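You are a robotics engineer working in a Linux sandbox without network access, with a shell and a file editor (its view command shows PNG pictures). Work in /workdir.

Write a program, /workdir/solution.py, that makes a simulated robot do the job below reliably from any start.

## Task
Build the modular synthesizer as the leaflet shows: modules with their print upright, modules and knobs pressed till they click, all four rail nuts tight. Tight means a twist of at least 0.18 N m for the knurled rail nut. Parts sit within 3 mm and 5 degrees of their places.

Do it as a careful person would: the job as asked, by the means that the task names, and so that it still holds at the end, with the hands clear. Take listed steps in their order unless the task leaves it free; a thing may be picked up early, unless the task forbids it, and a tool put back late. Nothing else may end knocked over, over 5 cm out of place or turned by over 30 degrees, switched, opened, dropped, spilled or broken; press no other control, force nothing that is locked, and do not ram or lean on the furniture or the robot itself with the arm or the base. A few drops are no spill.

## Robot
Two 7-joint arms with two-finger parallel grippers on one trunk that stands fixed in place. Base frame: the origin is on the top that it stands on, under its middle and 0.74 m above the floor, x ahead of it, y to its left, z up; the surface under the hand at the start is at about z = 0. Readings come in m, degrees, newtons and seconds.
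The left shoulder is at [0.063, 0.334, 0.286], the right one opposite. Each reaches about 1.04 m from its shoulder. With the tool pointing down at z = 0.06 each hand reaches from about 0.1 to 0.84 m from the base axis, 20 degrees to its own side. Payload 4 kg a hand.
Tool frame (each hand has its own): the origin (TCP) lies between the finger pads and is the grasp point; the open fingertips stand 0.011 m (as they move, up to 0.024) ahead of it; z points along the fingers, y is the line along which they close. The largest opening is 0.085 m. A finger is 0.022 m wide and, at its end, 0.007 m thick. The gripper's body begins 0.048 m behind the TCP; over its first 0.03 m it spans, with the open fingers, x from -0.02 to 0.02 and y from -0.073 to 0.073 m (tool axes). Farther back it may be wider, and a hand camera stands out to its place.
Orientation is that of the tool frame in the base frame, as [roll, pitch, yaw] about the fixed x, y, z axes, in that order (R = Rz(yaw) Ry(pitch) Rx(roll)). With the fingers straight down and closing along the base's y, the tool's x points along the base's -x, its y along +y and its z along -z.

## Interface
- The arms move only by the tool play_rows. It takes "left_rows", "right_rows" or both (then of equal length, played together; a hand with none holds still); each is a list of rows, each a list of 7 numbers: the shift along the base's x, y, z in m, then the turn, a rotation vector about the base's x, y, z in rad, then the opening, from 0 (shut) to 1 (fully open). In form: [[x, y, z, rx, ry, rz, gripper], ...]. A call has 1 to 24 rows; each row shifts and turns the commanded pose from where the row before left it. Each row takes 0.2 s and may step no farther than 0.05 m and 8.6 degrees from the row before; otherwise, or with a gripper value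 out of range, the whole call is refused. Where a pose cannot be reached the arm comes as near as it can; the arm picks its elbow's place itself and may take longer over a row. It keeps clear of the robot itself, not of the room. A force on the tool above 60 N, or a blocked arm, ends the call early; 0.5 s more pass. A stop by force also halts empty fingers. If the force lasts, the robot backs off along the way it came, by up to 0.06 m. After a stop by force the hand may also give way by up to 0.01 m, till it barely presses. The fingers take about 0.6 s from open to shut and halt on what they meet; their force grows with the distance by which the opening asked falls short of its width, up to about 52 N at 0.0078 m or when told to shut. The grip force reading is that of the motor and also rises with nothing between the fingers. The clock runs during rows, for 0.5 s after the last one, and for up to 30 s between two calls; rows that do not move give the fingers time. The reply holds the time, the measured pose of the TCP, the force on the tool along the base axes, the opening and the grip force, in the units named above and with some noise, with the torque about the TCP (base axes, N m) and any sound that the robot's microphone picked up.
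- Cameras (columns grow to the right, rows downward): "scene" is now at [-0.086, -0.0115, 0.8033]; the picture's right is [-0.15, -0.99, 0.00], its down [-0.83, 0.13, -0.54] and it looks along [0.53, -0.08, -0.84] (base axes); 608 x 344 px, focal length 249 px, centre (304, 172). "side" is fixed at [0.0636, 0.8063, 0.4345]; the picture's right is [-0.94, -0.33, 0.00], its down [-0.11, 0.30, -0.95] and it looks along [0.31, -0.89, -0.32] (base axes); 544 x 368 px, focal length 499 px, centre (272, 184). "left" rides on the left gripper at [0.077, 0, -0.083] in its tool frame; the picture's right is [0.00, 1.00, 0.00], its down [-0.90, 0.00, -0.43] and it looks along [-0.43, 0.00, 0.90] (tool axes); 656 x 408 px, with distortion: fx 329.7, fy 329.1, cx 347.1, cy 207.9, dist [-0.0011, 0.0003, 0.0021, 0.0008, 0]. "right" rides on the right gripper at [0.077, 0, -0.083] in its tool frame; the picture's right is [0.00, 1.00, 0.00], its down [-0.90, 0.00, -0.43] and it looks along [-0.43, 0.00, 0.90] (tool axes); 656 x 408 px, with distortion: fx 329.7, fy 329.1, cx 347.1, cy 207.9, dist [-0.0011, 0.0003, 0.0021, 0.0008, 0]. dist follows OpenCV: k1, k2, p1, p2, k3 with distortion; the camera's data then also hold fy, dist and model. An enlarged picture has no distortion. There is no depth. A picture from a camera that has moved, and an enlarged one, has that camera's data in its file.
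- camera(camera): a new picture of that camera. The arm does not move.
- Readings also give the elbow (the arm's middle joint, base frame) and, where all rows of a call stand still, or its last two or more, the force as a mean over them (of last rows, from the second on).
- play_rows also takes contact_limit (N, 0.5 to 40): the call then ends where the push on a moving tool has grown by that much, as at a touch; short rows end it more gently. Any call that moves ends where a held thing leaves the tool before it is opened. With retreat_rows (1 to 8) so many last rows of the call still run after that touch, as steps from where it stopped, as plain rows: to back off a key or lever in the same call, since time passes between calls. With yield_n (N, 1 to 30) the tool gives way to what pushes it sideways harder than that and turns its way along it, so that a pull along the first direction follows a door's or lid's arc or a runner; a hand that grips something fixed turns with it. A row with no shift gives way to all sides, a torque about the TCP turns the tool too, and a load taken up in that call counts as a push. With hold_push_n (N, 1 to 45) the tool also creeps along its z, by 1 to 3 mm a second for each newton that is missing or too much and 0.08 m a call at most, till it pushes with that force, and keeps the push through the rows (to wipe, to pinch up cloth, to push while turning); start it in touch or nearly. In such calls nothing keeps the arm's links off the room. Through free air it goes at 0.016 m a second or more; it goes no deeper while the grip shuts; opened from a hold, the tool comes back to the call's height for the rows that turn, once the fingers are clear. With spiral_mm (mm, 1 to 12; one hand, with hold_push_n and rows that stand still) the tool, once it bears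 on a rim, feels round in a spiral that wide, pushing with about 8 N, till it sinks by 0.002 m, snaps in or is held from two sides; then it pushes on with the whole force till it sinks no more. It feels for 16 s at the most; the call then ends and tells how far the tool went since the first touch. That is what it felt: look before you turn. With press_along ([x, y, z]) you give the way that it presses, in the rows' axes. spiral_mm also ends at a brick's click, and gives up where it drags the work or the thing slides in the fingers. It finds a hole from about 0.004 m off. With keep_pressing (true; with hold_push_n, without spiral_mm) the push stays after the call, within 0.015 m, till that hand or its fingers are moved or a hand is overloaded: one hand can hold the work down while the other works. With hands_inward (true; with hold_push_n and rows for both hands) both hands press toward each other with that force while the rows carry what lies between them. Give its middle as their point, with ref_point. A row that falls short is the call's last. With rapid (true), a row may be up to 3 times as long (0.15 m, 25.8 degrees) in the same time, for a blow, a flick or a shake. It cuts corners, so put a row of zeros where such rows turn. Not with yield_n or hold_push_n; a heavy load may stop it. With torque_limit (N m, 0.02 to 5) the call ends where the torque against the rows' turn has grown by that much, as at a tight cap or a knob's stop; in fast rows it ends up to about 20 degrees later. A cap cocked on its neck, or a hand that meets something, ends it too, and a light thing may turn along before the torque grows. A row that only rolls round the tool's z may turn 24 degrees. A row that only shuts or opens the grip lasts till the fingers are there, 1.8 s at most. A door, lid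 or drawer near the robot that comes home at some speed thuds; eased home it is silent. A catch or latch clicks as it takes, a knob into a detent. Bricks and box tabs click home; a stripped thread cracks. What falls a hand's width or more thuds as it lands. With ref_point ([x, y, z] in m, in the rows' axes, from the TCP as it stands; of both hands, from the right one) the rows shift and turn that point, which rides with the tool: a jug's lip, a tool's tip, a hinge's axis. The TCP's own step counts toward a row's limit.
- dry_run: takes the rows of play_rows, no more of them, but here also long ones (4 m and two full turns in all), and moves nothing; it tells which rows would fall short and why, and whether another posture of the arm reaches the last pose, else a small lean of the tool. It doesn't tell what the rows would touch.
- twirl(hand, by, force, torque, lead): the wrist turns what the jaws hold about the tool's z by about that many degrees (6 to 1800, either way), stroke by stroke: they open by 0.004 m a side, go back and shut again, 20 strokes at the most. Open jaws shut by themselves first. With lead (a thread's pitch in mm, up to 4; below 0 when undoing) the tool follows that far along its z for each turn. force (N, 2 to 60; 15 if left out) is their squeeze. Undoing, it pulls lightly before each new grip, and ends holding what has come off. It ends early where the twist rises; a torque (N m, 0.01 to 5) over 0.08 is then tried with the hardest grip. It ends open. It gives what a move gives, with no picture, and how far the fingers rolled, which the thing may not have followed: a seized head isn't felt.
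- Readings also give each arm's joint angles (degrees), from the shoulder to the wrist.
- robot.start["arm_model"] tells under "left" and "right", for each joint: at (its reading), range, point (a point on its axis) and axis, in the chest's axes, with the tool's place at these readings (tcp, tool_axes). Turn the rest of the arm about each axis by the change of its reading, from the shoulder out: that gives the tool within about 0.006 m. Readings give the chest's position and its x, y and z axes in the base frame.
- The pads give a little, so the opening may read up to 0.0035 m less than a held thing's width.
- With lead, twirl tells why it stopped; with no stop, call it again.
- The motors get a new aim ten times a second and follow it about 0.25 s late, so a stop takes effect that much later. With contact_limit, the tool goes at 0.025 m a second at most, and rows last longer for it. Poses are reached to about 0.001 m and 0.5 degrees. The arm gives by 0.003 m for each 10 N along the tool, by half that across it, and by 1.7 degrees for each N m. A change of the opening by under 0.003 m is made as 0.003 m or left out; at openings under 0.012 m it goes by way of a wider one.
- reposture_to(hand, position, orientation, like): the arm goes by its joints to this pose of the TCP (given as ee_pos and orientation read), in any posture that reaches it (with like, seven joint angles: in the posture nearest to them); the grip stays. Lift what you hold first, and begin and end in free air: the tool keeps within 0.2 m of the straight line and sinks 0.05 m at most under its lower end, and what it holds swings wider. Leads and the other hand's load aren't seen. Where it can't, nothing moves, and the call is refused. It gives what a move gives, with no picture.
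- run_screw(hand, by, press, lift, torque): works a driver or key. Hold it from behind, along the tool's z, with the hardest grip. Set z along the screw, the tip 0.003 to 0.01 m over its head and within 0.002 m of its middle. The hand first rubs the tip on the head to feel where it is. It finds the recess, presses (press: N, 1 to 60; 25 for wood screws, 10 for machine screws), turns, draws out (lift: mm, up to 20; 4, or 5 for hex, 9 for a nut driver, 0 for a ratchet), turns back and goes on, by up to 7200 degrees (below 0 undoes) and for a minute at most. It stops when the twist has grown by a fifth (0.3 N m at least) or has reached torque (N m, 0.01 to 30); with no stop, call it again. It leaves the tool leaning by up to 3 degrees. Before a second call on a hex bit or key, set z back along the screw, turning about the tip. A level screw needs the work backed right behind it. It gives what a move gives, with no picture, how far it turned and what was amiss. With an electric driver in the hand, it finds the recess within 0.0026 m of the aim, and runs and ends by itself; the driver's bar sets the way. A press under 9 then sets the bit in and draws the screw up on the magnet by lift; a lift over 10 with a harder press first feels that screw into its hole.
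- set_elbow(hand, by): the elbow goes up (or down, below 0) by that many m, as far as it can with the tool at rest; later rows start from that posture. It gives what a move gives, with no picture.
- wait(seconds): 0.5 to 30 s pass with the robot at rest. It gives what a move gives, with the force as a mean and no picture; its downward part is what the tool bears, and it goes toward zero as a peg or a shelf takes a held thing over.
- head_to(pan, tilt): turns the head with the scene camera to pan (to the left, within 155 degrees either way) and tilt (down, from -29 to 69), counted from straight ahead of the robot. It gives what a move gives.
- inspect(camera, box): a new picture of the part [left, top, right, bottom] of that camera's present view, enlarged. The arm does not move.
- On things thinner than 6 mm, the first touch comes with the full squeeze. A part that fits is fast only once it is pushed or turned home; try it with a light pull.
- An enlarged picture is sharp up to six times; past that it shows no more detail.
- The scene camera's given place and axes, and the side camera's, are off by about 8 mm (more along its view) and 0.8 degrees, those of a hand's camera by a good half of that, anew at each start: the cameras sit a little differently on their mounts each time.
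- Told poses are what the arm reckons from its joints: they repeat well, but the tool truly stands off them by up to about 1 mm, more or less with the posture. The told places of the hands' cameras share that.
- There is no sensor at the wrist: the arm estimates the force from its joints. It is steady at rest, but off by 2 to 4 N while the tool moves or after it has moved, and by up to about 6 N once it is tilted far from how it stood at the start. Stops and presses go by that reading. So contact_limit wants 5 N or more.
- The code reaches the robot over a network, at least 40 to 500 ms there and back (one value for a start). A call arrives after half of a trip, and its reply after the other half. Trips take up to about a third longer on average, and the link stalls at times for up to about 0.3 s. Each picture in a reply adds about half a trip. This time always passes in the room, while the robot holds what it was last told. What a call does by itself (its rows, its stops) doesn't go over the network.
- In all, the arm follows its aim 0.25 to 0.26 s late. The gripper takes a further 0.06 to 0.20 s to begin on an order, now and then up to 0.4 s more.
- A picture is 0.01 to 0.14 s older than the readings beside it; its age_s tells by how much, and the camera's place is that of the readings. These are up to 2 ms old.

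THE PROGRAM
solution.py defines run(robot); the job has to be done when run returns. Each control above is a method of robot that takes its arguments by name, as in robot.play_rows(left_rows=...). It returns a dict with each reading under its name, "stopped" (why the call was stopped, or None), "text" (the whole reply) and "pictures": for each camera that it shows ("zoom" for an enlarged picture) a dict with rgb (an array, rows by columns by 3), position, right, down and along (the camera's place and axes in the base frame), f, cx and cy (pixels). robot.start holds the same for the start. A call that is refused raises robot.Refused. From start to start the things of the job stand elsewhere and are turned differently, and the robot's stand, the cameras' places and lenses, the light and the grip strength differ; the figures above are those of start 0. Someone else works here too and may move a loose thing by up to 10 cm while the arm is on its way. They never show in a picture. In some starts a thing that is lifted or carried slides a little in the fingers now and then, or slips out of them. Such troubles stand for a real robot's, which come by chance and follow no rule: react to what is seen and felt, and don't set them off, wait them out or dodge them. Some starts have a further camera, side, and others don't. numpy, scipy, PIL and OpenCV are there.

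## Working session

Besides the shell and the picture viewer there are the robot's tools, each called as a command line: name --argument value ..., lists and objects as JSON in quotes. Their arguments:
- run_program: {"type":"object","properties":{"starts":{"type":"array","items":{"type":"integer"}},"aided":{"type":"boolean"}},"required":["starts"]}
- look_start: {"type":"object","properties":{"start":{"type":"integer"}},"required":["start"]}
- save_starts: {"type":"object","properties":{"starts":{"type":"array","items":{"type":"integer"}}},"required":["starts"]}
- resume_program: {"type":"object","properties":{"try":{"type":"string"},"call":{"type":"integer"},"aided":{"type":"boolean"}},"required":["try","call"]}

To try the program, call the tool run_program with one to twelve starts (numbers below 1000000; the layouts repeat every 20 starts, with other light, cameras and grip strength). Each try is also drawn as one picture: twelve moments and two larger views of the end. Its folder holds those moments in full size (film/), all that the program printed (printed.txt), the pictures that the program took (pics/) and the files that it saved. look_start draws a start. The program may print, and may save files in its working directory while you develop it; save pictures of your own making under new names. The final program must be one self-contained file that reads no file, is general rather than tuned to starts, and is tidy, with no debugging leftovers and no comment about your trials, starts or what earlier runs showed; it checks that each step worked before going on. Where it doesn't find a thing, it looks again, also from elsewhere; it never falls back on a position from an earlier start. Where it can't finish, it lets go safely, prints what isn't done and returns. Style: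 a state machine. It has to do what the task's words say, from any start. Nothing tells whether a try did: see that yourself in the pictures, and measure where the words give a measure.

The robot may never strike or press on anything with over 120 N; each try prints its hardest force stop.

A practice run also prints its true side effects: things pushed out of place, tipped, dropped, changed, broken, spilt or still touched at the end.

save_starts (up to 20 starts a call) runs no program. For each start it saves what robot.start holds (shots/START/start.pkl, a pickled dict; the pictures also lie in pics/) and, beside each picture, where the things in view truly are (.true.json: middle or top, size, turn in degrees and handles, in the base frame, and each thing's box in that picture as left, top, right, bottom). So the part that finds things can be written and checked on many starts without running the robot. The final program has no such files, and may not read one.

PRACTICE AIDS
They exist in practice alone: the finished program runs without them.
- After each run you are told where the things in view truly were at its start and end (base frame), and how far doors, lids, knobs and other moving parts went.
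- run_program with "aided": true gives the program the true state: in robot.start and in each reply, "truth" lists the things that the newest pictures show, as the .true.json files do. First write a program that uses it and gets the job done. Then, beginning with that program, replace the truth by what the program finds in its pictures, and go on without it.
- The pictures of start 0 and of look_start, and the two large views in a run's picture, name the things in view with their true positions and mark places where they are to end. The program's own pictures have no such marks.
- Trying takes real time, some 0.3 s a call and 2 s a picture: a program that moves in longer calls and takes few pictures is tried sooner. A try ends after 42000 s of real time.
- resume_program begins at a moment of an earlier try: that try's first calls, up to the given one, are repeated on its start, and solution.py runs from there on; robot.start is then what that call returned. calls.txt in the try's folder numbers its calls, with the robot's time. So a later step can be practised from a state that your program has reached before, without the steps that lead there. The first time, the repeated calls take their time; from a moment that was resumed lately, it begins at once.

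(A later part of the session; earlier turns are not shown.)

```bash
cd /workdir && cat src/h_job.py
```

```text
# ---------------------------------------------------------------- the job

State = enum.Enum("State", "LOCATE CALIBRATE SURVEY CHOOSE SEARCH FIND PLAN APPROACH GRASP STAGE ALIGN SEAT PRESS "
                           "TIGHTEN RELEASE CHECK RECOVER LEAVE END")

HEAD_POSES = ((0, 55), (-25, 55), (25, 55), (0, 40), (-45, 60), (45, 60))
CALIBRATION_STATIONS = ((0, 180, 0, 0.34), (-0.06, 90, 0, 0.22), (0.06, 90, 0, 0.22), (0, 180, 22, 0.26),
                        (0.06, 270, 0, 0.22), (-0.06, 270, 0, 0.22))
SURVEY_SPOTS = ((0.09, 0), (0.11, 0.33), (-0.13, 0.33), (-0.13, -0.33), (0.11, -0.33), (0.06, -0.56), (-0.14, -0.56))
PRESS_FORCES = (15, 25, 35, 45, 45)
NUT_PITCH, NUT_TURNS, NUT_TORQUES = 0.001, 6.0, (0.38, 0.3, 0.24)
MEASURED, TWIST_EMPTY, TWIST_LOADED = 2.0, 45, 75
MOST_TROUBLES, MOST_SEARCHES, MOST_STAGINGS, MOST_STEPS = 50, 5, 5, 900


class Job:
    """The state machine. Each state is the method of its name, and gives the next state."""

    def __init__(self, robot):
        self.rig = Rig(robot)
        self.bench = Bench([hand.shoulder for hand in self.rig.hands])
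        self.case = self.bench.case
        self.planner = Planner(self.rig, self.bench)
        self.uncalibrated = [self.rig.right, self.rig.left]
        self.head_poses = list(HEAD_POSES)
        self.surveyed = False
        self.troubles = self.searches = self.misfits = 0
        self.thing = self.hand = self.hold = self.grip = self.place = self.goal = self.last_seen = None
        self.direct = self.clicked = False

    def run(self, state=State.LOCATE):
        for step in itertools.count():
            if step == MOST_STEPS:
                state = State.LEAVE
            if state is State.END:
                return
            try:
                state = getattr(self, state.name.lower())()
            except Trouble as trouble:
                print(f"{state.name.lower()}: {trouble}")
                self.troubles += 1
                state = State.RECOVER if self.troubles < MOST_TROUBLES else State.LEAVE

    # moving

    def load(self):
        """Points on what the working hand holds, in the tool's frame."""
        return np.zeros((0, 3)) if self.grip is None else apply(inverse(self.grip), self.thing.part.shape())

    def try_travel(self, hand, pose):
        """Brings a hand through free air to a pose, if there is a way. The other hand goes to rest first.

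        Where a straight way would wind the arm up, it goes by its joints instead; a load is carried low if it can be.
        """
        if self.rig.working not in (None, hand):
            self.park(self.rig.working)
        self.rig.working = hand
        if self.glide(hand, pose, TWIST_EMPTY if self.grip is None else TWIST_LOADED):
            return True
        if not self.swing(hand, pose) and abs(hand.joints[2]) > 15:
            self.swing(hand, hand.pose)
        return self.glide(hand, pose, np.inf)

    def glide(self, hand, pose, most_twist):
        way = next((way for way in self.planner.routes(hand, pose, self.load(), most_twist) if hand.can_follow(way)), None)
        if way:
            hand.move(way, rest=3)
            hand.raise_elbow()
        return bool(way)

    def swing(self, hand, pose):
        way, joints = self.planner.swing(hand, pose, self.load()) or (None, None)
        if way is None:
            return False
        if hand.follow(way, rest=1)["stopped"]:
            raise Trouble(f"the {hand.name} hand was stopped as it rose")
        return hand.reposture(joints)

    def travel(self, hand, pose):
        if not self.try_travel(hand, pose):
            raise Trouble(f"the {hand.name} hand has no way there")

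    def park(self, hand):
        self.travel(hand, hand.rest)
        self.rig.working = None

    def park_both(self):
        for hand in self.rig.hands:
            self.rig.working = None
            self.park(hand)

    def back_off(self, hand, height=0.05):
        reply = hand.shift(height * way_up(hand.pose), step=0.031, rest=2)
        if reply["stopped"]:
            raise Trouble(f"the {hand.name} hand was stopped: {reply['stopped']}")

    def look_down(self, point, distance, yaws=(180,), leans=(22,), hands=None):
        """A whole picture of the table round a point, by the nearer hand that gets there; None if none does."""
        hands = hands or sorted(self.rig.hands, key=lambda hand: np.linalg.norm(point - hand.shoulder)
                                - 0.12 * (hand is self.rig.working))
        for hand, yaw, lean in itertools.product(hands, yaws, leans):
            pose = self.planner.within_reach(hand, hand.camera_at(point, distance, pointing(yaw, lean), (0.53, 0.38)))
            if self.planner.ease(hand, pose) > 0 and self.try_travel(hand, pose):
                if self.grip is None and hand.opening < FULL_OPENING:
                    hand.set_opening(FULL_OPENING)
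                return hand.look()
        return None

    # getting to know the table

    def locate(self):
        """Finds the case roughly with the head's camera."""
        self.park_both()
        if not self.head_poses:
            return State.LEAVE
        pan, tilt = self.head_poses.pop(0)
        self.rig.call("head_to", pan=pan, tilt=tilt)
        found = self.case.spot(self.rig.scene(), (0.4, 0), 0.55, 0.006)
        if not found:
            raise Trouble("the case was not seen")
        self.case.pose = found[0]
        self.bench.place_mat(flat(found[0][0, 3] + 0.06, found[0][1, 3], MAT_TOP))
        for hand in self.rig.hands:
            hand.rest = hand.resting_place(np.clip(hand.side * found[0][1, 3] + 0.52, 0.36, 0.6))
        self.park_both()
        return State.CALIBRATE if self.uncalibrated else State.SURVEY

    def calibrate(self):
        """Looks at the empty case from several sides to learn where a hand's camera truly sits."""
        hand, sightings = self.uncalibrated[0], []
        for along, yaw, lean, distance in CALIBRATION_STATIONS:
            target = apply(self.case.pose, (0, 0, CASE_RAIL_TOP)) - along * Y
            pose = self.planner.within_reach(hand, hand.camera_at(target, distance, pointing(yaw, lean), (0.53, 0.42)))
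            if not self.try_travel(hand, pose):
                continue
            view = hand.look(self.case.outline() if sightings else None, 0.005)
            fit = sight_empty_case(view, self.case, not sightings)
            if fit.share > 0.6:
                sightings.append((view, fit.pose))
                hand.mount, self.case.pose = solve_mount(self.case, sightings)
        if len(sightings) < 4:
            raise Trouble(f"the {hand.name} camera did not see the case well")
        self.uncalibrated.remove(hand)
        return State.CALIBRATE if self.uncalibrated else State.SURVEY

    def survey(self):
        """Maps the mat, what stands round it, and the loose parts."""
        self.bench.place_mat(flat(self.case.pose[0, 3] + 0.06, self.case.pose[1, 3], MAT_TOP))
        views = [self.look_down(apply(self.bench.mat, (x, y, 0)), 0.36, (180, 150, 210)) for x, y in SURVEY_SPOTS]
        views = [view for view in views if view]
        self.bench.fit_mat(views)
        for view in views:
            self.bench.take_in(view)
        self.surveyed = True
        return State.CHOOSE

    def choose(self):
        """Picks a loose part for the leaflet's next step."""
        self.thing = None
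        self.place = next((place for place in self.case.places if place.filled and not place.fast), None)
        if self.place:
            return State.TIGHTEN
        if not self.case.open_places():
            return State.LEAVE
        self.bench.loose = [thing for thing in self.bench.loose if self.case.open_places(thing.part)]
        part = self.case.open_places()[0].part
        things = [thing for thing in self.bench.things(part) if thing.failures < 8]
        if not things:
            return State.SEARCH
        self.thing = min(things, key=lambda thing: 0.7 * thing.failures - thing.score
                         + 0.3 * np.linalg.norm(thing.middle - self.case.pose[:3, 3])
                         + 8 * max(0.0, self.bench.beyond_mat(thing.middle) - 0.05))
        self.misfits = 0
        return State.FIND

    def search(self):
        """Looks over the table and the case again, from other sides each time, till the next part shows."""
        if self.searches == MOST_SEARCHES:
            return State.LEAVE
        part = self.case.open_places()[0].part
        yaw, lean = ((180, 22), (100, 5), (260, 5), (140, 35), (220, -5))[self.searches]
        self.searches += 1
        if self.searches > 1:
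            self.bench.mistaken.clear()
        self.bench.loose = [thing for thing in self.bench.loose if thing.failures < 8]
        spots = [apply(self.bench.mat, (x, y, 0)) for x in (-0.2, -0.04, 0.13) for y in np.arange(-0.56, 0.57, 0.28)]
        near = self.case.pose[:3, 3] if self.last_seen is None else self.last_seen
        for spot in sorted(spots, key=lambda spot: np.linalg.norm(spot - near)):
            view = self.look_down(spot, 0.3, (yaw, 180), (lean, 10))
            if view:
                self.bench.take_in(view, on_case=True)
            if self.bench.things(part):
                break
        return State.CHOOSE

    # taking a part

    def find(self):
        """Looks at the chosen part from close by, to learn just how it lies."""
        thing, part = self.thing, self.thing.part
        stations = self.planner.stations(thing, self.rig.hands)
        hand = next((hand for hand, pose in stations[:8] if self.try_travel(hand, pose)), None)
        if hand is None:
            raise Trouble(f"no camera gets near the {part.name}")
        if hand.opening < 0.06:
            hand.set_opening(FULL_OPENING)
        self.last_seen = thing.middle
        self.bench.take_in(hand.look())
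        if thing not in self.bench.loose:
            return State.CHOOSE
        blockers, floors = self.bench.blockers(thing), self.bench.floors(thing.middle)
        views = [hand.look(thing.outline(), 0.022)]
        fit = part.measure(views, thing.pose, blockers, floors)
        if part.in_doubt(fit) and fit.share > 0.38:
            for pose in self.planner.side_steps(hand, fit.pose):
                if self.try_travel(hand, pose):
                    views.append(hand.look(apply(fit.pose, part.shape(0.05)), 0.022))
                    fit = part.measure(views, fit.pose, blockers, floors)
                    break
        if fit.share < 0.5 or (part in MODULES and not part.has_colour(views[0], fit.pose)):
            self.bench.doubt(thing, views[0].eye)
            return State.CHOOSE
        if thing.fitted_at and part.is_at(fit.pose, self.case.pose @ thing.fitted_at.pose):
            thing.fitted_at.filled = thing.fitted_at.fast = True
            self.bench.loose.remove(thing)
            return State.CHOOSE
        thing.pose, thing.score, thing.symmetry, thing.fitted_at = fit.pose, MEASURED, part.symmetry, None
        if part is KNOB and tilt_of(fit.pose) < 20:
            angle = KNOB.pointer(views[-1], fit.pose)
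            if angle is not None:
                thing.pose, thing.symmetry = fit.pose @ flat(0, 0, 0, angle), (0,)
            elif len(thing.poor_eyes) < 2:
                thing.poor_eyes.append(views[0].eye)
                return State.FIND
        return State.PLAN

    def plan(self):
        modes = ((False, False), (True, False), (True, True))[min(len(self.thing.tried) // 2, 2):]
        plan = next(filter(None, (self.planner.grasp(self.thing, tight, lean) for tight, lean in modes)), None)
        if plan is None:
            self.thing.score = 1.0
            raise Trouble(f"there is no room to take the {self.thing.part.name}")
        self.hand, self.hold, self.direct = plan.hand, plan.hold, plan.direct
        return State.APPROACH

    def approach(self):
        """Brings the open fingers over the part and checks that it is still there."""
        hand, thing = self.hand, self.thing
        tool = thing.pose @ self.hold.grip
        thing.tried.append((hand, tool))
        self.travel(hand, shifted(tool, HOVER * way_up(tool)))
        hand.set_opening(self.hold.opening)
        view = hand.look(thing.outline(), 0.012)
        fit = thing.part.refine(view, thing.pose, self.bench.blockers(thing))
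        if fit.share < 0.4 or (self.hold.straight and fit.doubt > 0.0012):
            thing.score = 1.0
            raise Trouble(f"the {thing.part.name} is not where it was")
        thing.pose = fit.pose
        return State.GRASP

    def grasp(self):
        hand, thing, hold = self.hand, self.thing, self.hold
        tool = thing.pose @ hold.grip
        above = shifted(tool, HOVER * 0.7 * way_up(tool))
        hand.move([above], 0.01, 3)
        hand.settle(above)
        reply = hand.shift(tool[:3, 3] - hand.pose[:3, 3], step=0.004, rest=2, contact_limit=10)
        if np.linalg.norm(hand.pose[:3, 3] - tool[:3, 3]) > 0.003:
            raise Trouble(f"the fingers did not get down to the {thing.part.name}: {reply['stopped']}")
        hand.set_opening(hold.width - 0.001)
        hand.set_opening(0)
        if not hand.holds(hold):
            hand.set_opening(hold.opening)
            raise Trouble(f"the fingers did not close on the {thing.part.name}")
        miss = inverse(tool) @ hand.pose
        self.grip = hold.grip @ frame(turn(Y, np.degrees(miss[0, 2])), miss[:3, 3] * [1, 0, 1])
        self.bench.take_out(thing)
        self.lift(0.035)
        return State.ALIGN if self.direct else State.STAGE

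    def lift(self, height):
        reply = self.hand.shift(height * Z, step=0.012, rest=2)
        if reply["stopped"] or not self.hand.holds(self.hold):
            raise Trouble(f"the {self.thing.part.name} was not lifted: {reply['stopped']}")

    def sight_load(self):
        """Sees how the held part sits in the fingers now; tells whether it shows there."""
        hand, part = self.hand, self.thing.part
        if not hand.holds(self.hold):
            raise Trouble(f"the {part.name} is no longer held")
        view = hand.look(apply(hand.pose, self.load()), 0.012)
        fit = part.in_hand(view, self.grip, self.hold)
        if fit.share < 0.3:
            return False
        self.grip = inverse(fit.pose) @ view.tool
        angle = KNOB.pointer(view, fit.pose) if part is KNOB and self.thing.stagings < MOST_STAGINGS else None
        if angle is not None and (abs(angle) > 3.5 or len(self.thing.symmetry) > 1):
            self.grip, self.thing.symmetry = flat(0, 0, 0, -angle) @ self.grip, (0,)
        return True

    def stage(self):
        """Sets the held part on a free spot of the mat, from where it can be taken better."""
        hand, thing, hold = self.hand, self.thing, self.hold
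        self.sight_load()
        relief = self.bench.relief()
        takers = self.planner.fitting_holds(thing, relief)
        _, tool = self.planner.staging(hand, thing, self.grip, hold, relief, takers, hand.pose[:3, 3])
        if tool is None:
            raise Trouble(f"there is no room to set the {thing.part.name} down")
        planned = tool @ inverse(self.grip)
        self.travel(hand, shifted(tool, 0.02 * Z))
        self.sight_load()
        lowest = apply(hand.pose, self.load())[:, 2].min() - apply(planned, thing.part.shape())[:, 2].min()
        hand.shift(-Z * min(lowest + 0.0005, 0.021), step=0.003, rest=2, contact_limit=11)
        self.let_go()
        return State.FIND

    def put_down(self):
        """Lowers the held part onto what lies under it."""
        points = np.vstack([self.load(), tool_shape(self.hold.opening, self.hold.width)])
        self.hand.shift(-Z * max(0.0, self.bench.relief().gap(apply(self.hand.pose, points))), step=0.004, contact_limit=14)
        self.let_go()

    def let_go(self):
        """Opens the hand over the table, and notes the part where it is left."""
        thing = self.thing
        thing.pose, thing.score = self.hand.pose @ inverse(self.grip), 1.0
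        thing.poor_eyes, thing.tried, thing.stagings = [], [], thing.stagings + 1
        self.hand.set_opening(self.hold.opening)
        self.grip = None
        self.bench.loose.append(thing)
        self.back_off(self.hand)

    # fitting it

    def held_blocks(self, tool):
        return [] if self.grip is None else [block.moved(tool @ inverse(self.grip)) for block in self.thing.part.blocks]

    def sight_case(self, hand):
        """Sees anew where the case stands; where it has been moved, looks for it from higher up."""
        view = hand.look(self.case.outline(), 0.0)
        fit = self.case.refine(view, self.case.pose, self.held_blocks(view.tool))
        if fit.share < 0.45:
            view = self.look_down(self.case.pose[:3, 3], 0.36, (tool_yaw(hand.pose), 180), (10,), [hand])
            guesses = [self.case.pose] + (self.case.spot(view, self.case.pose[:2, 3], 0.16) if view else [])
            fits = [self.case.refine(view, guess, self.held_blocks(view.tool), 0.012, 3) for guess in guesses if view]
            fit = max([Fit(self.case.pose)] + fits, key=lambda fit: fit.share)
        if fit.share < 0.45:
            raise Trouble("the case was not seen")
        moved = np.abs(apply(fit.pose, RAIL.marks) - apply(self.case.pose, RAIL.marks)).max()
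        self.case.pose = fit.pose
        return moved

    def align(self):
        """Holds the part over its place, and sees both in the same camera."""
        hand, thing, part = self.hand, self.thing, self.thing.part
        for _ in range(4):
            symmetry = thing.symmetry
            _, self.place, goal = self.planner.delivery(hand, part, symmetry, self.grip, self.hold, self.bench.relief())
            if self.place is None:
                return State.STAGE
            seat = inverse(self.case.pose) @ goal
            self.travel(hand, shifted(goal @ self.grip, part.overlook * Z))
            if not self.sight_load() and thing.stagings < MOST_STAGINGS:
                return State.STAGE
            self.sight_case(hand)
            self.goal = self.case.pose @ seat
            askew = wrap(tool_yaw(self.goal @ self.grip) - tool_yaw(hand.pose))
            if np.abs(self.offsets(part.overlook)).max() < 0.004 and abs(askew) < 4 and thing.symmetry == symmetry:
                return State.SEAT
        raise Trouble(f"the {part.name} did not come to rest over its place")

    def offsets(self, height):
        """How far the held part's marks are from where they belong, at that height over its place."""
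        marks = self.thing.part.marks
        return apply(self.hand.pose @ inverse(self.grip), marks) - apply(self.goal, marks) - height * Z

    def height(self):
        return float(self.offsets(0)[:, 2].mean())

    def seat(self):
        """Lowers the part till it bears, and checks that it went in."""
        hand, part = self.hand, self.thing.part
        entry = shifted(self.goal @ self.grip, part.entry * Z)
        hand.move([entry], 0.01, 3)
        for _ in range(7):
            if np.abs(self.offsets(part.entry)[:, :2]).max() < 0.0005:
                break
            hand.move(sweep(hand.pose, entry, 0, [0.6]), 0.01, 3)
        text = hand.shift(-Z * (self.height() + 0.001), step=0.003, contact_limit=6)["text"]
        low, high = part.bearing
        text += hand.push(7, -Z, **({"spiral_mm": 4} if part.lying_height and self.height() > high else {}))["text"]
        if not (low < self.height() < high and hand.holds(self.hold)):
            raise Trouble(f"the {part.name} did not go into its place")
        self.clicked = "snap" in text
        return State.RELEASE if part in (RAIL, NUT) else State.PRESS

    def press(self):
        """Pushes harder by steps till the part clicks."""
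        for force in PRESS_FORCES:
            self.clicked = self.clicked or "snap" in self.hand.push(force, -Z)["text"]
        if not self.clicked:
            raise Trouble(f"the {self.thing.part.name} did not click")
        return State.RELEASE

    def release(self):
        """Eases the push off before the fingers open."""
        hand, place = self.hand, self.place
        hand.push(3, -Z, 4)
        hand.set_opening(self.hold.width + RELEASE)
        self.grip = None
        place.filled, place.fast, place.turns = True, place.part is not NUT, 0.0
        return State.CHECK if place.fast else State.TIGHTEN

    def tighten(self):
        """Turns a nut further down its stud, till it takes the torque at the thread's end."""
        hand, place = self.hand, self.place
        if place.turns > NUT_TURNS + 2 * len(NUT_TORQUES):
            return State.LEAVE
        self.reach_nut()
        torque = NUT_TORQUES[int(np.clip((place.turns - NUT_TURNS) // 2, 0, len(NUT_TORQUES) - 1))]
        reply, turns = hand.twirl(np.clip(NUT_TURNS + 1 - place.turns, 1, 5), torque, NUT_PITCH * (place.turns < NUT_TURNS))
        place.turns += turns
        if "rose to the torque" in reply["text"]:
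            place.fast = place.turns > NUT_TURNS - 1
            if not place.fast:
                place.turns = max(place.turns - abs(hand.twirl(-0.5, 0.5, -NUT_PITCH)[1]), 0.0)
                raise Trouble(f"the {place.label} jammed on its stud")
        elif reply["stopped"] or turns < 0.1:
            raise Trouble(f"the {place.label} did not turn: {reply['stopped']}")
        return State.CHECK if place.fast else State.TIGHTEN

    def reach_nut(self):
        """Sets the open fingers evenly round the nut on its stud."""
        hand, place = self.hand, self.place
        nut = place.pose @ frame(None, Z * NUT_PITCH * max(NUT_TURNS - place.turns, 0))
        tool = self.planner.twirling(hand, self.case.pose @ nut)
        if abs(hand.joints[2]) > TWIST_LOADED:
            self.back_off(hand)
        if np.linalg.norm(hand.pose[:3, 3] - tool[:3, 3]) > 0.012:
            self.travel(hand, shifted(tool, 0.05 * Z))
            hand.set_opening(NUT.width + 0.012)
            self.sight_case(hand)
            if not self.case.shows_fitted(hand.look(tool[:3, 3], 0.04), place, self.case.pose @ nut):
                self.reopen(place)
                raise Trouble(f"the {place.label} is not on its stud")
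            tool = self.planner.twirling(hand, self.case.pose @ nut)
            hand.follow([tool], 0.004, contact_limit=10)
        hand.move([tool], 0.01, 3)
        hand.settle(tool, angle=0.5)

    def check(self):
        """Draws the hand up and sees that the part stayed in its place; else it is looked for as a loose one."""
        hand, place = self.hand, self.place
        self.back_off(hand, 0.06)
        self.sight_case(hand)
        goal = self.case.pose @ place.pose
        if not self.case.shows_fitted(hand.look(apply(goal, place.part.shape(0.05)), 0.03), place, goal):
            self.reopen(place).fitted_at = place
            raise Trouble(f"the {place.label} does not show in its place")
        self.searches = 0
        return State.CHOOSE

    def reopen(self, place):
        place.filled = place.fast = False
        self.thing = Thing(place.part, self.case.pose @ place.pose, MEASURED)
        self.bench.loose.append(self.thing)
        return self.thing

    # when something went wrong

    def recover(self):
        """Gets the hand clear, and goes on from what is in it and under it."""
        if not self.surveyed:
            return State.LOCATE
        hand = self.rig.working or self.hand or self.rig.right
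        if self.thing:
            self.thing.failures += 1
        if self.grip is not None and hand.holds(self.hold):
            self.misfits += 1
            if self.misfits > 4:
                self.put_down()
                return State.CHOOSE
            self.lift(0.04)
            return State.ALIGN if self.direct and self.misfits < 3 else State.STAGE
        lost, self.grip = self.grip is not None, None
        if lost:
            hand.set_opening(self.hold.opening)
        self.last_seen = hand.pose[:3, 3] * [1, 1, 0]
        if lost or hand.pose[2, 3] < 0.2:
            self.back_off(hand)
            view = self.look_down(self.last_seen, 0.3, (tool_yaw(hand.pose), 180), (10, 22), [hand])
            if view:
                self.bench.take_in(view, on_case=True)
        return State.CHOOSE

    def leave(self):
        """Lets go of anything still held, clears both hands away and tells what is not done."""
        try:
            if self.grip is not None:
                self.put_down()
            if self.rig.working:
                self.park(self.rig.working)
        except Trouble as trouble:
            print(f"leave: {trouble}")
        missing = [place.label for place in self.case.places if not place.fast]
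        print("Not done: " + ", ".join(missing) if missing else "The synthesizer is built.")
        return State.END


def run(robot):
    Job(robot).run()
```

```bash
cd /workdir && cat src/f_plan.py
```

```text
# ---------------------------------------------------------------- planning

HOVER, RELEASE = 0.03, 0.007
RESTAGE = 6.0


def lean_of(pose):
    """As in `pointing`."""
    return float(np.degrees(np.arctan2(pose[2, 0], -pose[2, 2])))


def way_up(pose):
    """The way nearest to upright along which the open fingers leave what lies between them."""
    return unit(Z - pose[:3, 1] * pose[2, 1])


Plan = collections.namedtuple("Plan", "hand hold cost direct")


class Planner:
    """Chooses holds, places to set things down, places to look from, and ways between them."""

    def __init__(self, rig, bench):
        self.rig, self.bench = rig, bench

    def ease(self, hand, pose):
        """As the hand's own ease, also a little higher up and clear of the other arm at rest."""
        other = self.rig.other(hand)
        arm = np.linspace(other.shoulder[:2], other.rest[:2, 3], 6)
        tool = pose[:2, 3] - np.outer((0, 0.15, WRIST_TO_TCP), pose[:2, 2])
        apart = np.linalg.norm(arm[:, None] - tool, axis=-1).min()
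        return min(hand.ease(pose), hand.ease(shifted(pose, 0.07 * Z)), (apart - 0.15) / 0.08)

    def strain(self, hand, pose, shape, relief):
        """What a pose of the tool costs in reach and in clearance; infinite where it cannot be taken."""
        points = apply(pose, shape)
        gap = relief.gap(points)
        if gap < 0.0007:
            return np.inf
        ease = self.ease(hand, pose)
        if ease < 0.1:
            return np.inf
        crowding = sum(cost * (relief.gap(points, margin) < 0.0007) for margin, cost in ((1, 5), (2, 2), (4, 0.7)))
        return 4 * (1 - ease) ** 2 + crowding + 0.5 * (gap < 0.002) + abs(lean_of(pose)) / 25

    # fitting and setting down

    def delivery(self, hand, part, symmetry, grip, hold, relief, place=None):
        """The best (cost, place, goal) to which this hand can bring a part that it holds so."""
        case = self.bench.case
        shape = tool_shape(hold.width + RELEASE, hold.width)
        best = (np.inf, None, None)
        for rank, place in enumerate([place] if place else case.open_places(part)):
            for angle in symmetry:
                goal = case.pose @ place.pose @ flat(0, 0, 0, angle)
                tool = goal @ grip
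                askew = abs(wrap(tool_yaw(tool) - yaw_of(case.pose) - 90, 180))
                if part.reach < 0.05 and askew > 21:
                    continue
                cost = 0.05 * rank + (askew / 25) ** 2 * (part.reach < 0.05)
                if part is NUT:
                    cost += abs(hand.wrist_turn(tool)) / 180
                if cost < best[0]:
                    best = min(best, (cost + self.strain(hand, tool, shape, relief), place, goal), key=lambda b: b[0])
            if best[0] < 0.05 * rank + 0.8:
                break
        return best

    def fitting_holds(self, thing, relief):
        """Each (cost, hand, hold) with which the thing could be fitted if it stood upright, the best first."""
        holds = [hold for hold in thing.part.holds(np.eye(4)) if hold.straight and hold.cost == 0]
        takers = [(self.delivery(hand, thing.part, thing.symmetry, hold.grip, hold, relief)[0], hand, hold)
                  for hand in self.rig.hands for hold in holds[::6 if len(thing.symmetry) > 2 else 1]]
        return sorted((taker for taker in takers if taker[0] < np.inf), key=lambda taker: taker[0])

    def postures(self, part, grip, hold):
        """How a held part can be set on the mat: (cost, lean of the tool, its height, whether the part lies)."""
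        standing = lean_of(grip)
        options = [(rest / 9, standing - np.sign(standing) * rest, False)
                   for rest in range(0, part.settles + 1, 9) if rest == 0 or abs(standing) > rest + 25]
        if hold.rough:
            options = [(12, hold.lean, True)]
        elif part.lying_height and abs(standing) > 40:
            options.append((12, standing - np.sign(standing) * 90, True))
        postures = []
        for cost, lean, lies in options:
            if -40 <= lean <= 62:
                tool = frame(pointing(0, lean))
                part_depth = -apply(tool @ inverse(grip), part.shape())[:, 2].min()
                drop = max(0.0, 0.0012 - apply(tool, tool_shape(hold.opening, hold.width))[:, 2].min() - part_depth)
                if drop < 0.004:
                    postures.append((cost + 700 * drop + abs(lean) / 25, lean, MAT_TOP + part_depth + drop, lies))
        return sorted(postures)

    def staging(self, hand, thing, grip, hold, relief, takers, start):
        """The best (cost, pose of the tool) for setting a held thing down so that the next hold is better."""
        part, case = thing.part, self.bench.case
        shape, body = tool_shape(hold.opening, hold.width), part.shape()
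        ticks = [np.arange(-half + 0.03, half - 0.029, 0.02) for half in MAT_HALF]
        spots = apply(self.bench.mat, np.stack(np.meshgrid(*ticks, 0), axis=-1).reshape(-1, 3))
        spots = spots[relief.height(spots, 12) < MAT_TOP + 0.001]
        goal = (case.pose @ case.open_places(part)[0].pose)[:3, 3]
        detours = 2 * np.linalg.norm(spots - start, axis=1) + np.linalg.norm(spots - goal, axis=1)
        if part.reach < 0.05:
            detours += sum(cost * (relief.height(spots, margin) > MAT_TOP + 0.001) for margin, cost in ((18, 1.5), (26, 0.5)))
        best = (np.inf, None)
        for (cost, lean, height, lies), index in itertools.product(self.postures(part, grip, hold), np.argsort(detours)):
            if cost + detours[index] >= best[0]:
                continue
            for yaw in range(0, 360, 15):
                tool = frame(pointing(yaw, lean))
                tool[:3, 3] = [*(spots[index] - apply(tool @ inverse(grip), part.middle))[:2], height]
                total = cost + detours[index] + abs(wrap(yaw - tool_yaw(hand.pose))) / 720
                if total >= best[0] or hand.ease(tool) < 0.1:
                    continue
                placed = tool @ inverse(grip)
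                outline = apply(placed, body)
                if relief.height(outline, 4).max() > MAT_TOP + 0.001 or relief.height(outline).min() < MAT_TOP - 0.001:
                    continue
                total += self.strain(hand, tool, shape, relief) - abs(lean) / 25
                if total < best[0]:
                    total += self.righting(part, placed, relief) if lies else self.retaking(placed, takers, relief)
                    best = min(best, (total, tool), key=lambda b: b[0])
            if best[0] < cost + detours[index] + 0.4:
                break
        return best

    def retaking(self, pose, takers, relief):
        """How much more than the least it costs to take a part that stands there and to fit it."""
        best, pose = (np.inf if takers else 0.0), upright(pose)
        for cost, hand, hold in takers:
            if cost - takers[0][0] < best and hand.ease(pose @ hold.grip) > 0.2:
                strain = self.strain(hand, pose @ hold.grip, tool_shape(hold.opening, hold.width), relief)
                best = min(best, cost - takers[0][0] + strain)
        return best

    def righting(self, part, pose, relief):
        """What it costs to take a part that lies there from its top's side, so as to stand it up."""
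        closing = pose[:3, :3].T @ unit(np.cross(pose[:3, 2], Z))
        holds = [Hold(part.pinch_height * Z, sign * closing, part.width, 0.009, 0.0035, lean)
                 for sign in (1, -1) for lean in (-68, 68)]
        tool = next(pose @ hold.grip for hold in holds if -30 < lean_of(pose @ hold.grip) < 0)
        return min(self.strain(hand, tool, tool_shape(holds[0].opening, part.width), relief) for hand in self.rig.hands)

    def grasp(self, thing, tight=False, lean=False):
        """Which hand takes a thing, how, and whether it goes straight to the case; None where no hold has room."""
        part, relief = thing.part, self.bench.relief(thing, lean=lean)
        grasps = []
        for hold in part.holds(thing.pose, tight):
            tool = thing.pose @ hold.grip
            for hand in self.rig.hands:
                if -40 <= lean_of(tool) <= 62 and hand.ease(tool) > 0.1:
                    cost = hold.cost + self.strain(hand, tool, tool_shape(hold.opening, hold.width), relief)
                    cost += 0.6 * (hand is not self.rig.working) + abs(wrap(tool_yaw(tool) - tool_yaw(hand.pose))) / 500
                    cost += 4 * sum(hand is h and angle_between(tool[:3, 0] - tool[:3, 2], p[:3, 0] - p[:3, 2]) < 15
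                                    for h, p in thing.tried)
                    grasps += [(cost, hand, hold)] if cost < np.inf else []
        grasps.sort(key=lambda grasp: grasp[0])
        best = Plan(None, None, np.inf, False)
        for cost, hand, hold in grasps:
            if hold.straight and cost < best.cost:
                cost += self.delivery(hand, part, thing.symmetry, hold.grip, hold, relief)[0]
                best = min(best, Plan(hand, hold, cost, True), key=lambda plan: plan.cost)
        if best.cost > RESTAGE:
            takers, tried = self.fitting_holds(thing, relief), collections.Counter()
            more = RESTAGE + min([np.inf] + [taker[0] for taker in takers])
            bounds = [(cost + more + min([np.inf] + [p[0] for p in self.postures(part, hold.grip, hold)]), cost, hand, hold)
                      for cost, hand, hold in grasps if cost + more < best.cost]
            for bound, cost, hand, hold in sorted(bounds, key=lambda entry: entry[0]):
                if bound < best.cost - 0.5 and tried[hand] < 5:
                    tried[hand] += 1
                    cost += more + self.staging(hand, thing, hold.grip, hold, relief, takers, thing.middle)[0]
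                    best = min(best, Plan(hand, hold, cost, False), key=lambda plan: plan.cost)
        return best if best.hand else None

    # looking and moving

    def stations(self, thing, hands):
        """(hand, pose) from which a thing shows well, the best first."""
        part, relief, screen = thing.part, self.bench.relief(), self.bench.relief(without=thing)
        outline = thing.outline()
        outline = outline[outline[:, 2] > np.median(outline[:, 2]) - 0.001]
        options = []
        for hand, yaw, lean in itertools.product(hands, range(0, 360, 30), (0, 15, 30, -12)):
            if part is RAIL:
                yaw = yaw_of(thing.pose) + 90 + (yaw + 60) // 180 * 180 + wrap(yaw, 180) / 6
            pose = hand.camera_at(thing.middle, part.distance, pointing(yaw, lean), (0.53, 0.36))
            ease = self.ease(hand, pose)
            if ease > 0.1 and relief.gap(apply(pose, tool_shape(FULL_OPENING, FULL_OPENING)), 5) > 0.012:
                eye = (pose @ hand.mount)[:3, 3]
                cost = (2 * (1 - ease) + 8 * screen.hides(eye, outline).mean() + abs(lean - 8) / 40
                        + abs(wrap(yaw - tool_yaw(hand.pose))) / 300 + 0.6 * (hand is not self.rig.working)
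                        + 1.5 * np.linalg.norm(pose[:2, 3] - hand.shoulder[:2])
                        + 3 * sum(np.linalg.norm(eye - other) < 0.06 for other in thing.poor_eyes))
                options.append((cost, hand, pose))
        return [option[1:] for option in sorted(options, key=lambda option: option[0])]

    def side_steps(self, hand, pose):
        """Poses for a second picture of a part, a little aside from the first."""
        relief, shape = self.bench.relief(), tool_shape(FULL_OPENING, FULL_OPENING)
        along = unit((pose[:3, 2] + 0.01 * pose[:3, 1]) * [1, 1, 0])
        poses = [shifted(hand.pose, 0.07 * turn(Z, angle) @ along) for angle in (0, 180, 45, -45, 135, -135, 90, -90)]
        return [aside for aside in poses if self.ease(hand, aside) > 0.1 and relief.gap(apply(aside, shape), 5) > 0.012
                and not relief.hides((aside @ hand.mount)[:3, 3], pose[:3, 3] + 0.03 * Z)]

    def twirling(self, hand, nut):
        """The tool's pose straight over a nut, with the wrist free to turn both ways."""
        grip = Hold(NUT.pinch_height * Z, Y, NUT.width, 0, NUT.pinch_depth).grip
        tools = [flat(*nut[:3, 3], yaw) @ grip for yaw in range(0, 360, 5)]
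        return min(tools, key=lambda tool: abs(wrap(tool_yaw(tool) - tool_yaw(hand.pose)))
                   + 3 * max(0.0, abs(hand.wrist_turn(tool)) - 140))

    @staticmethod
    def within_reach(hand, pose):
        """The pose, drawn toward or away from the shoulder till the arm holds it with ease."""
        way = unit((pose[:3, 3] - hand.shoulder) * [1, 1, 0])
        for shift in sorted(np.arange(-0.3, 0.3, 0.01), key=abs):
            if hand.ease(shifted(pose, shift * way)) > 0.3:
                return shifted(pose, shift * way)
        return pose

    @staticmethod
    def arc(hand, start, end, radii):
        """Poses on a curve round the shoulder, with the wrist between two distances from it."""
        (_, _, spin), = hand.legs([end]) if np.allclose(start, hand.pose) else hand.legs([start, end])[1:]
        wrists = [hand.wrist(start), hand.wrist(end)]
        swing = wrap(heading(wrists[1]) - heading(wrists[0]))
        shares = np.linspace(0, 1, int(max(abs(swing) / 25, abs(spin) / 45)) + 2)
        poses = sweep(start, end, spin, shares)
        for share, pose in zip(shares, poses):
            radius = np.clip(np.interp(share, (0, 1), [np.hypot(*wrist[:2]) for wrist in wrists]), *radii)
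            wrist = hand.shoulder + radius * turn(Z, heading(wrists[0]) + share * swing)[:, 0]
            pose[:2, 3] = (wrist + WRIST_TO_TCP * pose[:3, 2])[:2]
        return poses

    def shape(self, hand, load):
        return np.vstack([tool_shape(round(hand.width, 3), round(hand.width, 3)), load])

    @staticmethod
    def bearable(hand, postures, relief):
        """Tells whether an arm can pass through these joint angles, or at least fares no worse than at the first."""
        slack = [hand.chain.slack(joints) for joints in postures]
        elbows = np.array([hand.chain.forward(joints)[1][3] for joints in postures[1::2] + postures[-1:]])
        return min(slack) > min(slack[0] - 1, 2) and relief.gap(elbows, 30) > 0.06

    def routes(self, hand, end, load, most_twist):
        """Ways to a pose, the best first: low, but clear of any loose part that may have been moved into them."""
        relief, start, shape = self.bench.relief(), hand.pose, self.shape(hand, load)
        options, far = [], np.linalg.norm(end[:2, 3] - start[:2, 3]) > 0.03
        tallest = MAT_TOP + max([0.0] + [thing.part.shape(0.05)[:, 2].max() for thing in self.bench.loose if far])
        for radii in (None, (0.33, 0.6), (0.33, 0.47), (0.42, 0.55), (0.33, 0.36)):
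            corners = [start] + (self.arc(hand, start, end, radii) if radii else []) + [end]
            height = max(pose[2, 3] + 0.014 - relief.gap(apply(pose, shape), 5, tallest)
                         for pose in [start] + hand.steps(corners, 0.012))
            if height > 0.42:
                continue
            way = [shifted(pose, Z * max(0.0, height - pose[2, 3])) for pose in corners] + [end]
            way = [pose for pose, last in zip(way, [start] + way) if not np.allclose(pose, last, atol=2e-4)] or [end]
            postures = hand.foresee(hand.steps(way, 0.02))
            twist, climb = abs(postures[-1][2]), max(0.0, height - max(start[2, 3], end[2, 3]))
            if twist < most_twist and self.bearable(hand, postures, relief):
                options.append((len(hand.steps(way, 0.04)) + 60 * climb + twist / 3, way))
                if twist < 30 and height < 0.2:
                    break
        return [way for _, way in sorted(options, key=lambda option: option[0])]

    def swing(self, hand, end, load):
        """For a move by the joints: the way up from here, and the plain joint angles high over a pose; or None."""
        relief, shape = self.bench.relief(), self.shape(hand, load)
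        for clearance in (0.16, 0.24, 0.34):
            high = [shifted(pose, Z * max(0.0, clearance - apply(pose, shape)[:, 2].min())) for pose in (hand.pose, end)]
            way, goal = [high[0], self.within_reach(hand, high[0])], hand.plain_posture(self.within_reach(hand, high[1]))
            rising = hand.foresee(hand.steps(way, 0.02))
            postures = list(np.linspace(rising[-1], goal, 16))
            gap = min(relief.gap(apply(hand.chain.forward(joints)[0], shape), 12) for joints in postures)
            if gap > 0.035 and self.bearable(hand, postures, relief) and hand.chain.slack(goal) > 2:
                return way, goal
        return None
```

```bash
cd /workdir && cat src/d_hand.py
```

```text
# ---------------------------------------------------------------- the robot

FULL_OPENING = 0.085
STRAIGHT_DOWN = np.diag([-1.0, 1.0, -1.0])
NOMINAL_MOUNT = frame(np.array([[0, -0.90283, -0.43], [1, 0, 0], [0, -0.43, 0.90283]]), (0.0769, 0, -0.083))
UPPER_ARM, FOREARM, WRIST_TO_TCP = 0.421, 0.314, 0.31


class Trouble(Exception):
    """A step did not work out."""


def pointing(yaw, lean=0.0):
    """The tool pointing down, turned by yaw; a lean above zero raises the camera's side."""
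    return turn(Z, yaw) @ STRAIGHT_DOWN @ turn(Y, lean)


def tool_yaw(pose):
    x, y, z, w = Rotation.from_matrix(pose[:3, :3] @ STRAIGHT_DOWN).as_quat()
    return float(np.degrees(2 * np.arctan2(z, w)))


def camera_pose(picture):
    axes = np.array([picture["right"], picture["down"], picture["along"]], float).T
    return frame(Rotation.from_matrix(axes).as_matrix(), picture["position"])


def fingertip(width):
    """How far the fingertips stand ahead of the TCP at that opening."""
    return np.sqrt(0.0571 ** 2 - (width / 2 - 0.0049) ** 2) - 0.0327


def finger_blocks(width, margin=0.0):
    """Pads, finger bodies and their links, in the tool's frame."""
    tip, half = fingertip(width), width / 2
    blocks = []
    for side in (-1, 1):
        for x, inner, outer, back, front in ((0.011, 0, 0.007, 0.04, 0), (0.009, 0.002, 0.0135, 0.043, 0.006),
                                             (0.018, 0.002, 0.031, 0.09, 0.043)):
            blocks.append(Box((-x - margin, side * (half + inner - margin), tip - back),
                              (x + margin, side * (half + outer + margin), tip - front + margin)))
    return blocks


@functools.lru_cache(maxsize=None)
def tool_shape(opening, width):
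    """Points on the fingers, the gripper's body, the camera and the wrist, while it opens or shuts."""
    reach = fingertip(width) - fingertip(opening)
    pads, backs, links = (finger_blocks(opening)[k::3] for k in range(3))
    points = [block.surface(spacing) + reach * Z for blocks, spacing in ((pads, 0.0045), (backs, 0.008), (links, 0.012))
              for block in blocks]
    flare = 0.0445 + 0.3 * opening
    points += [Box((-0.015, -flare, -0.05), (0.015, flare, -0.036)).surface(0.012),
               Box((-0.022, -0.07, -0.08), (0.022, 0.07, -0.05)).surface(0.012),
               Box((-0.04, -0.06, -0.15), (0.04, 0.06, -0.078)).surface(0.02),
               Box((-0.066, -0.019, -0.036), (0.066, 0.019, 0.005), NOMINAL_MOUNT).surface(0.014)]
    points += [Drum(0.05, z - 0.06, z).surface(0) for z in (-0.15, -0.23, -0.3)]
    return np.vstack(points)


def sweep(start, end, spin, fractions):
    """Poses on the way between two, turning by spin about the upright."""
    rest = Rotation.from_matrix(turn(Z, -spin) @ end[:3, :3] @ start[:3, :3].T).as_rotvec()
    return [frame(turn(Z, spin * t) @ Rotation.from_rotvec(rest * t).as_matrix() @ start[:3, :3],
                  start[:3, 3] + t * (end[:3, 3] - start[:3, 3])) for t in fractions]


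class Chain:
    """An arm's seven joints: where they put the tool, and how they move to follow it."""

    def __init__(self, model, chest):
        self.zero, self.limits = np.array(model["at"], float), np.array(model["range"], float).T
        self.points, self.axes = apply(chest, model["point"]), unit(model["axis"]) @ chest[:3, :3].T
        self.tool = chest @ frame(Rotation.from_matrix(np.transpose(model["tool_axes"])).as_matrix(), model["tcp"])

    def forward(self, joints):
        """The tool's pose, and a point and the direction of each joint's axis."""
        pose, points, axes = np.eye(4), [], []
        for point, axis, angle in zip(self.points, self.axes, np.radians(joints - self.zero)):
            points.append(apply(pose, point))
            axes.append(pose[:3, :3] @ axis)
            rotation = cv2.Rodrigues(axis * angle)[0]
            pose = pose @ frame(rotation, point - rotation @ point)
        return pose @ self.tool, np.array(points), np.array(axes)

    def toward(self, joints, goal):
        """The joints, moved the least that brings the tool to a pose near by."""
        for _ in range(2):
            pose, points, axes = self.forward(joints)
            miss = np.append(goal[:3, 3] - pose[:3, 3], cv2.Rodrigues(goal[:3, :3] @ pose[:3, :3].T)[0])
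            slopes = np.hstack([np.cross(axes, pose[:3, 3] - points), axes]).T
            change = np.degrees(slopes.T @ np.linalg.solve(slopes @ slopes.T + 1e-6 * np.eye(6), miss))
            joints = joints + change / max(1.0, np.abs(change).max() / 25)
        return joints

    def slack(self, joints):
        """How far the joints are from their ends, from a straight wrist and from a shoulder turned over."""
        return min((joints - self.limits[0]).min(), (self.limits[1] - joints).min(), joints[5] - 6, joints[1] + 38,
                   115 - abs(joints[2]))


class Rig:
    """The robot with its latest readings."""

    def __init__(self, robot):
        self.robot = robot
        self.readings = dict(robot.start)
        self.left, self.right = Hand(self, "left", 1), Hand(self, "right", -1)
        self.hands = (self.left, self.right)
        self.working = None

    def call(self, control, **arguments):
        try:
            reply = getattr(self.robot, control)(**arguments)
        except self.robot.Refused as refusal:
            raise Trouble(f"{control} was refused: {refusal}") from refusal
        if "left_ee_pos" in reply:
            self.readings = reply
        return reply

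    def other(self, hand):
        return self.right if hand is self.left else self.left

    def scene(self):
        picture = self.call("camera", camera="scene")["pictures"]["scene"]
        return View(picture, camera_pose(picture))


class Hand:
    """One arm with its gripper and camera."""

    def __init__(self, rig, name, side):
        self.rig, self.name, self.side = rig, name, side
        start = rig.robot.start
        chest = frame(np.array(start["chest axes"], float).T, start["chest position"])
        self.chain = Chain(start["arm_model"][name], chest)
        self.shoulder = np.append(self.chain.points[0, :2], self.chain.points[1, 2])
        self.lens = start["pictures"][name]
        self.bias = np.asarray(self.lens["position"]) - (self.pose @ NOMINAL_MOUNT)[:3, 3]
        self.mount = NOMINAL_MOUNT
        self.opening = FULL_OPENING
        self.rest = self.resting_place(0.4)

    def resting_place(self, aside):
        """A pose high over the table, that far out on the hand's own side."""
        ahead = self.shoulder[0] + np.sqrt(0.4 ** 2 - (aside - abs(self.shoulder[1])) ** 2)
        return frame(pointing(180 + 40 * self.side), (ahead, aside * self.side, 0.28))

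    def reading(self, name):
        return np.array(self.rig.readings[f"{self.name}_{name}"], float)

    @property
    def pose(self):
        rotation = Rotation.from_euler("xyz", self.reading("orientation"), degrees=True).as_matrix()
        return frame(rotation, self.reading("ee_pos"))

    @property
    def width(self):
        return float(self.reading("gripper_width"))

    @property
    def joints(self):
        return self.reading("joint angles")

    # what the arm can reach

    def wrist(self, pose):
        """The way from the shoulder to the wrist."""
        return pose[:3, 3] - WRIST_TO_TCP * pose[:3, 2] - self.shoulder

    def plain_posture(self, pose):
        """The seven joint angles at that pose, with the elbow right over the line from shoulder to wrist."""
        way = self.wrist(pose)
        span, aim = math.hypot(*way), math.atan2(way[1], way[0])
        at_shoulder = math.acos(np.clip((span ** 2 + UPPER_ARM ** 2 - FOREARM ** 2) / (2 * span * UPPER_ARM), -1, 1))
        lift = math.acos(way[2] / span) - at_shoulder
        fold = math.acos(np.clip((span ** 2 - UPPER_ARM ** 2 - FOREARM ** 2) / (2 * UPPER_ARM * FOREARM), -1, 1))
        hand = (cv2.Rodrigues(aim * Z)[0] @ cv2.Rodrigues((lift + fold) * Y)[0]).T @ pose[:3, :3]
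        roll, bend, spin = math.atan2(hand[1, 2], hand[0, 2]), math.acos(hand[2, 2]), math.atan2(-hand[2, 1], hand[2, 0])
        return np.degrees([-self.side * aim, lift, 0.0, fold, self.side * roll, bend, self.side * spin])

    def wrist_turn(self, pose):
        """How far the last joint stands from the middle of its range, counted about the upright."""
        return -self.side * self.plain_posture(pose)[6]

    def foresee(self, steps):
        """The joint angles now and at each of some small steps."""
        return list(itertools.accumulate(steps, self.chain.toward, initial=self.joints))

    def ease(self, pose):
        """How far the pose lies within the arm's limits: 1 is comfortable, below 0 is out of reach."""
        way = self.wrist(pose)
        span = np.linalg.norm(way)
        if not 0.25 < span < 0.722:
            return -1.0
        *_, roll, bend, spin = self.plain_posture(pose)
        return min(1.0, (span - 0.25) / 0.04, (0.722 - span) / 0.04, (114 - bend) / 12, (bend - 12) / 12,
                   (np.hypot(*way[:2]) - 0.1) / 0.06, (100 - abs(roll)) / 20, (168 - abs(spin)) / 20)

    def legs(self, poses):
        """(start, end, spin) for each stretch of a way, turning so that the last joint stays in its range."""
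        start = self.pose
        joint = -self.side * self.joints[6]
        wrist = joint + wrap(self.wrist_turn(start) - joint)
        legs = []
        for end in poses:
            spin = wrap(tool_yaw(end) - tool_yaw(start))
            target = self.wrist_turn(end)
            if abs(spin) < 20 and np.linalg.norm(end[:2, 3] - start[:2, 3]) < 0.03:
                wrist += wrap(target - wrist)
            else:
                swing = wrap(tool_yaw(end) - target - tool_yaw(start) + wrist)
                spin, wrist = swing + target - wrist, target
            legs.append((start, end, spin))
            start = end
        return legs

    def rows(self, poses):
        rows, last = [], self.pose
        for pose in poses:
            rotation = Rotation.from_matrix(pose[:3, :3] @ last[:3, :3].T).as_rotvec()
            rows.append([float(v) for v in (*(pose[:3, 3] - last[:3, 3]), *rotation, self.opening / FULL_OPENING)])
            last = pose
        return rows

    def can_follow(self, poses):
        points = []
        for start, end, spin in self.legs(poses):
            count = int(abs(spin) // 100) + 1
            points += sweep(start, end, spin, np.arange(1, count + 1) / count)
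        try:
            reply = self.rig.call("dry_run", **{f"{self.name}_rows": self.rows(points[:24])})
        except Trouble:
            return False
        return "would fall short" not in reply["text"]

    # moves

    def play(self, rows, **options):
        """Plays any number of rows; gives the last reply, with the texts of all."""
        text = ""
        for first in range(0, len(rows), 24):
            reply = self.rig.call("play_rows", **{f"{self.name}_rows": rows[first:first + 24]}, **options)
            text += reply["text"] + "\n"
            if reply["stopped"]:
                break
        return dict(reply, text=text)

    def still(self, count):
        return [[0.0] * 6 + [self.opening / FULL_OPENING] for _ in range(count)]

    def steps(self, poses, step):
        points = []
        for start, end, spin in self.legs(poses):
            tilt = np.degrees(Rotation.from_matrix(turn(Z, -spin) @ end[:3, :3] @ start[:3, :3].T).magnitude())
            count = int(max(np.linalg.norm(end[:3, 3] - start[:3, 3]) / step, (abs(spin) + tilt) / 8.2)) + 1
            points += sweep(start, end, spin, np.arange(1, count + 1) / count)
        return points

    def follow(self, poses, step=0.04, rest=2, **options):
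        return self.play(self.rows(self.steps(poses, step)) + self.still(rest), **options)

    def move(self, poses, step=0.04, rest=2):
        """Goes through free air, and checks that the hand arrived."""
        reply = self.follow(poses, step, rest)
        if reply["stopped"]:
            raise Trouble(f"the {self.name} hand was stopped: {reply['stopped']}")
        miss = inverse(poses[-1]) @ self.pose
        if np.linalg.norm(miss[:3, 3]) > 0.006 or Rotation.from_matrix(miss[:3, :3]).magnitude() > np.radians(3):
            raise Trouble(f"the {self.name} hand fell short")

    def settle(self, pose, tolerance=0.0004, angle=0.25):
        """Corrects in small steps what the joints' friction leaves over."""
        for _ in range(4):
            miss = inverse(pose) @ self.pose
            if np.linalg.norm(miss[:3, 3]) < tolerance and np.degrees(Rotation.from_matrix(miss[:3, :3]).magnitude()) < angle:
                return
            self.move(sweep(self.pose, pose, 0, [0.6]), 0.01, 3)

    def shift(self, way, step=0.03, rest=1, **options):
        """Moves straight on from the last aim, without any correction."""
        count = int(np.linalg.norm(way) / step) + 1
        row = [float(v) for v in np.asarray(way) / count] + self.still(1)[0][3:]
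        return self.play([row] * count + self.still(rest), **options)

    def push(self, force, way, rows=5, **options):
        return self.play(self.still(rows), hold_push_n=force, press_along=[float(v) for v in way], **options)

    def twirl(self, turns, torque, pitch):
        """Turns what lies between the fingers; gives the reply and the turns that the fingers made."""
        reply = self.rig.call("twirl", hand=self.name, by=float(360 * turns), torque=torque, lead=1000 * pitch)
        self.opening = self.width
        rolled = re.search(r"fingers rolled: *(-?[\d.]+)", reply["text"])
        return reply, float(rolled.group(1)) / 360 if rolled else 0.0

    def holds(self, hold):
        """Tells whether the shut fingers have stopped on something as wide as they should."""
        return self.opening == 0 and -0.0036 - 0.01 * hold.rough < self.width - hold.width < 0.0025

    def reposture(self, goal):
        """Goes by the joints to those angles, in stretches that each stay near a straight line; tells if it got there."""
        count = int(np.abs(goal - self.joints)[:4].max() // 80) + 1
        for joints in np.linspace(self.joints, goal, count + 1)[1:]:
            pose = self.chain.forward(joints)[0]
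            angles = Rotation.from_matrix(pose[:3, :3]).as_euler("xyz", degrees=True)
            try:
                reply = self.rig.call("reposture_to", hand=self.name, position=pose[:3, 3].tolist(),
                                      orientation=angles.tolist(), like=joints.tolist())
            except Trouble:
                return False
            if reply["stopped"]:
                raise Trouble(f"the {self.name} hand was stopped: {reply['stopped']}")
        return True

    def raise_elbow(self):
        """Swings the elbow back up where that leads to the plain posture."""
        _, lift, twist, *_ = self.joints
        plain = self.plain_posture(self.pose)[1]
        if abs(twist) > 18 and abs(plain) > 8 and lift * plain > 0:
            self.rig.call("set_elbow", hand=self.name, by=0.2)

    def set_opening(self, width):
        self.opening = float(np.clip(width, 0, FULL_OPENING))
        return self.play(self.still(3))

    # the camera

    def camera_at(self, point, distance, rotation, pixel=(0.5, 0.45)):
        """The tool's pose that shows a point at that share of the picture's width and height."""
        lens = View(self.lens, frame(rotation) @ self.mount)
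        ray = lens.ray(np.array(pixel) * [lens.width, lens.height])
        return frame(rotation, np.asarray(point) - distance * ray - lens.eye)

    def look(self, points=None, margin=0.0):
        """A picture, enlarged so that it just shows these points with a margin around them."""
        lens = View(self.lens, self.pose @ self.mount)
        size = np.array([lens.width, lens.height], float)
        middle, share = size / 2, 0.985
        if points is not None:
            points = np.reshape(points, (-1, 3))
            pixels = np.clip(lens.project(points), 0, size)
            pad = margin * lens.scale(points.mean(axis=0))
            low, high = pixels.min(axis=0) - pad, pixels.max(axis=0) + pad
            middle, share = (low + high) / 2, float(np.clip(((high - low) / size).max(), 1 / 6, share))
        half = size * share / 2
        middle = np.clip(middle, half, size - half)
        box = [float(v) for v in (*(middle - half), *(middle + half))]
        picture = self.rig.call("inspect", camera=self.name, box=box)["pictures"]["zoom"]
        tool = shifted(camera_pose(picture), -self.bias) @ inverse(NOMINAL_MOUNT)
        view = View(picture, tool @ self.mount, [b.moved(tool) for b in finger_blocks(self.width, 0.0015)])
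        view.tool = tool
        return view
```

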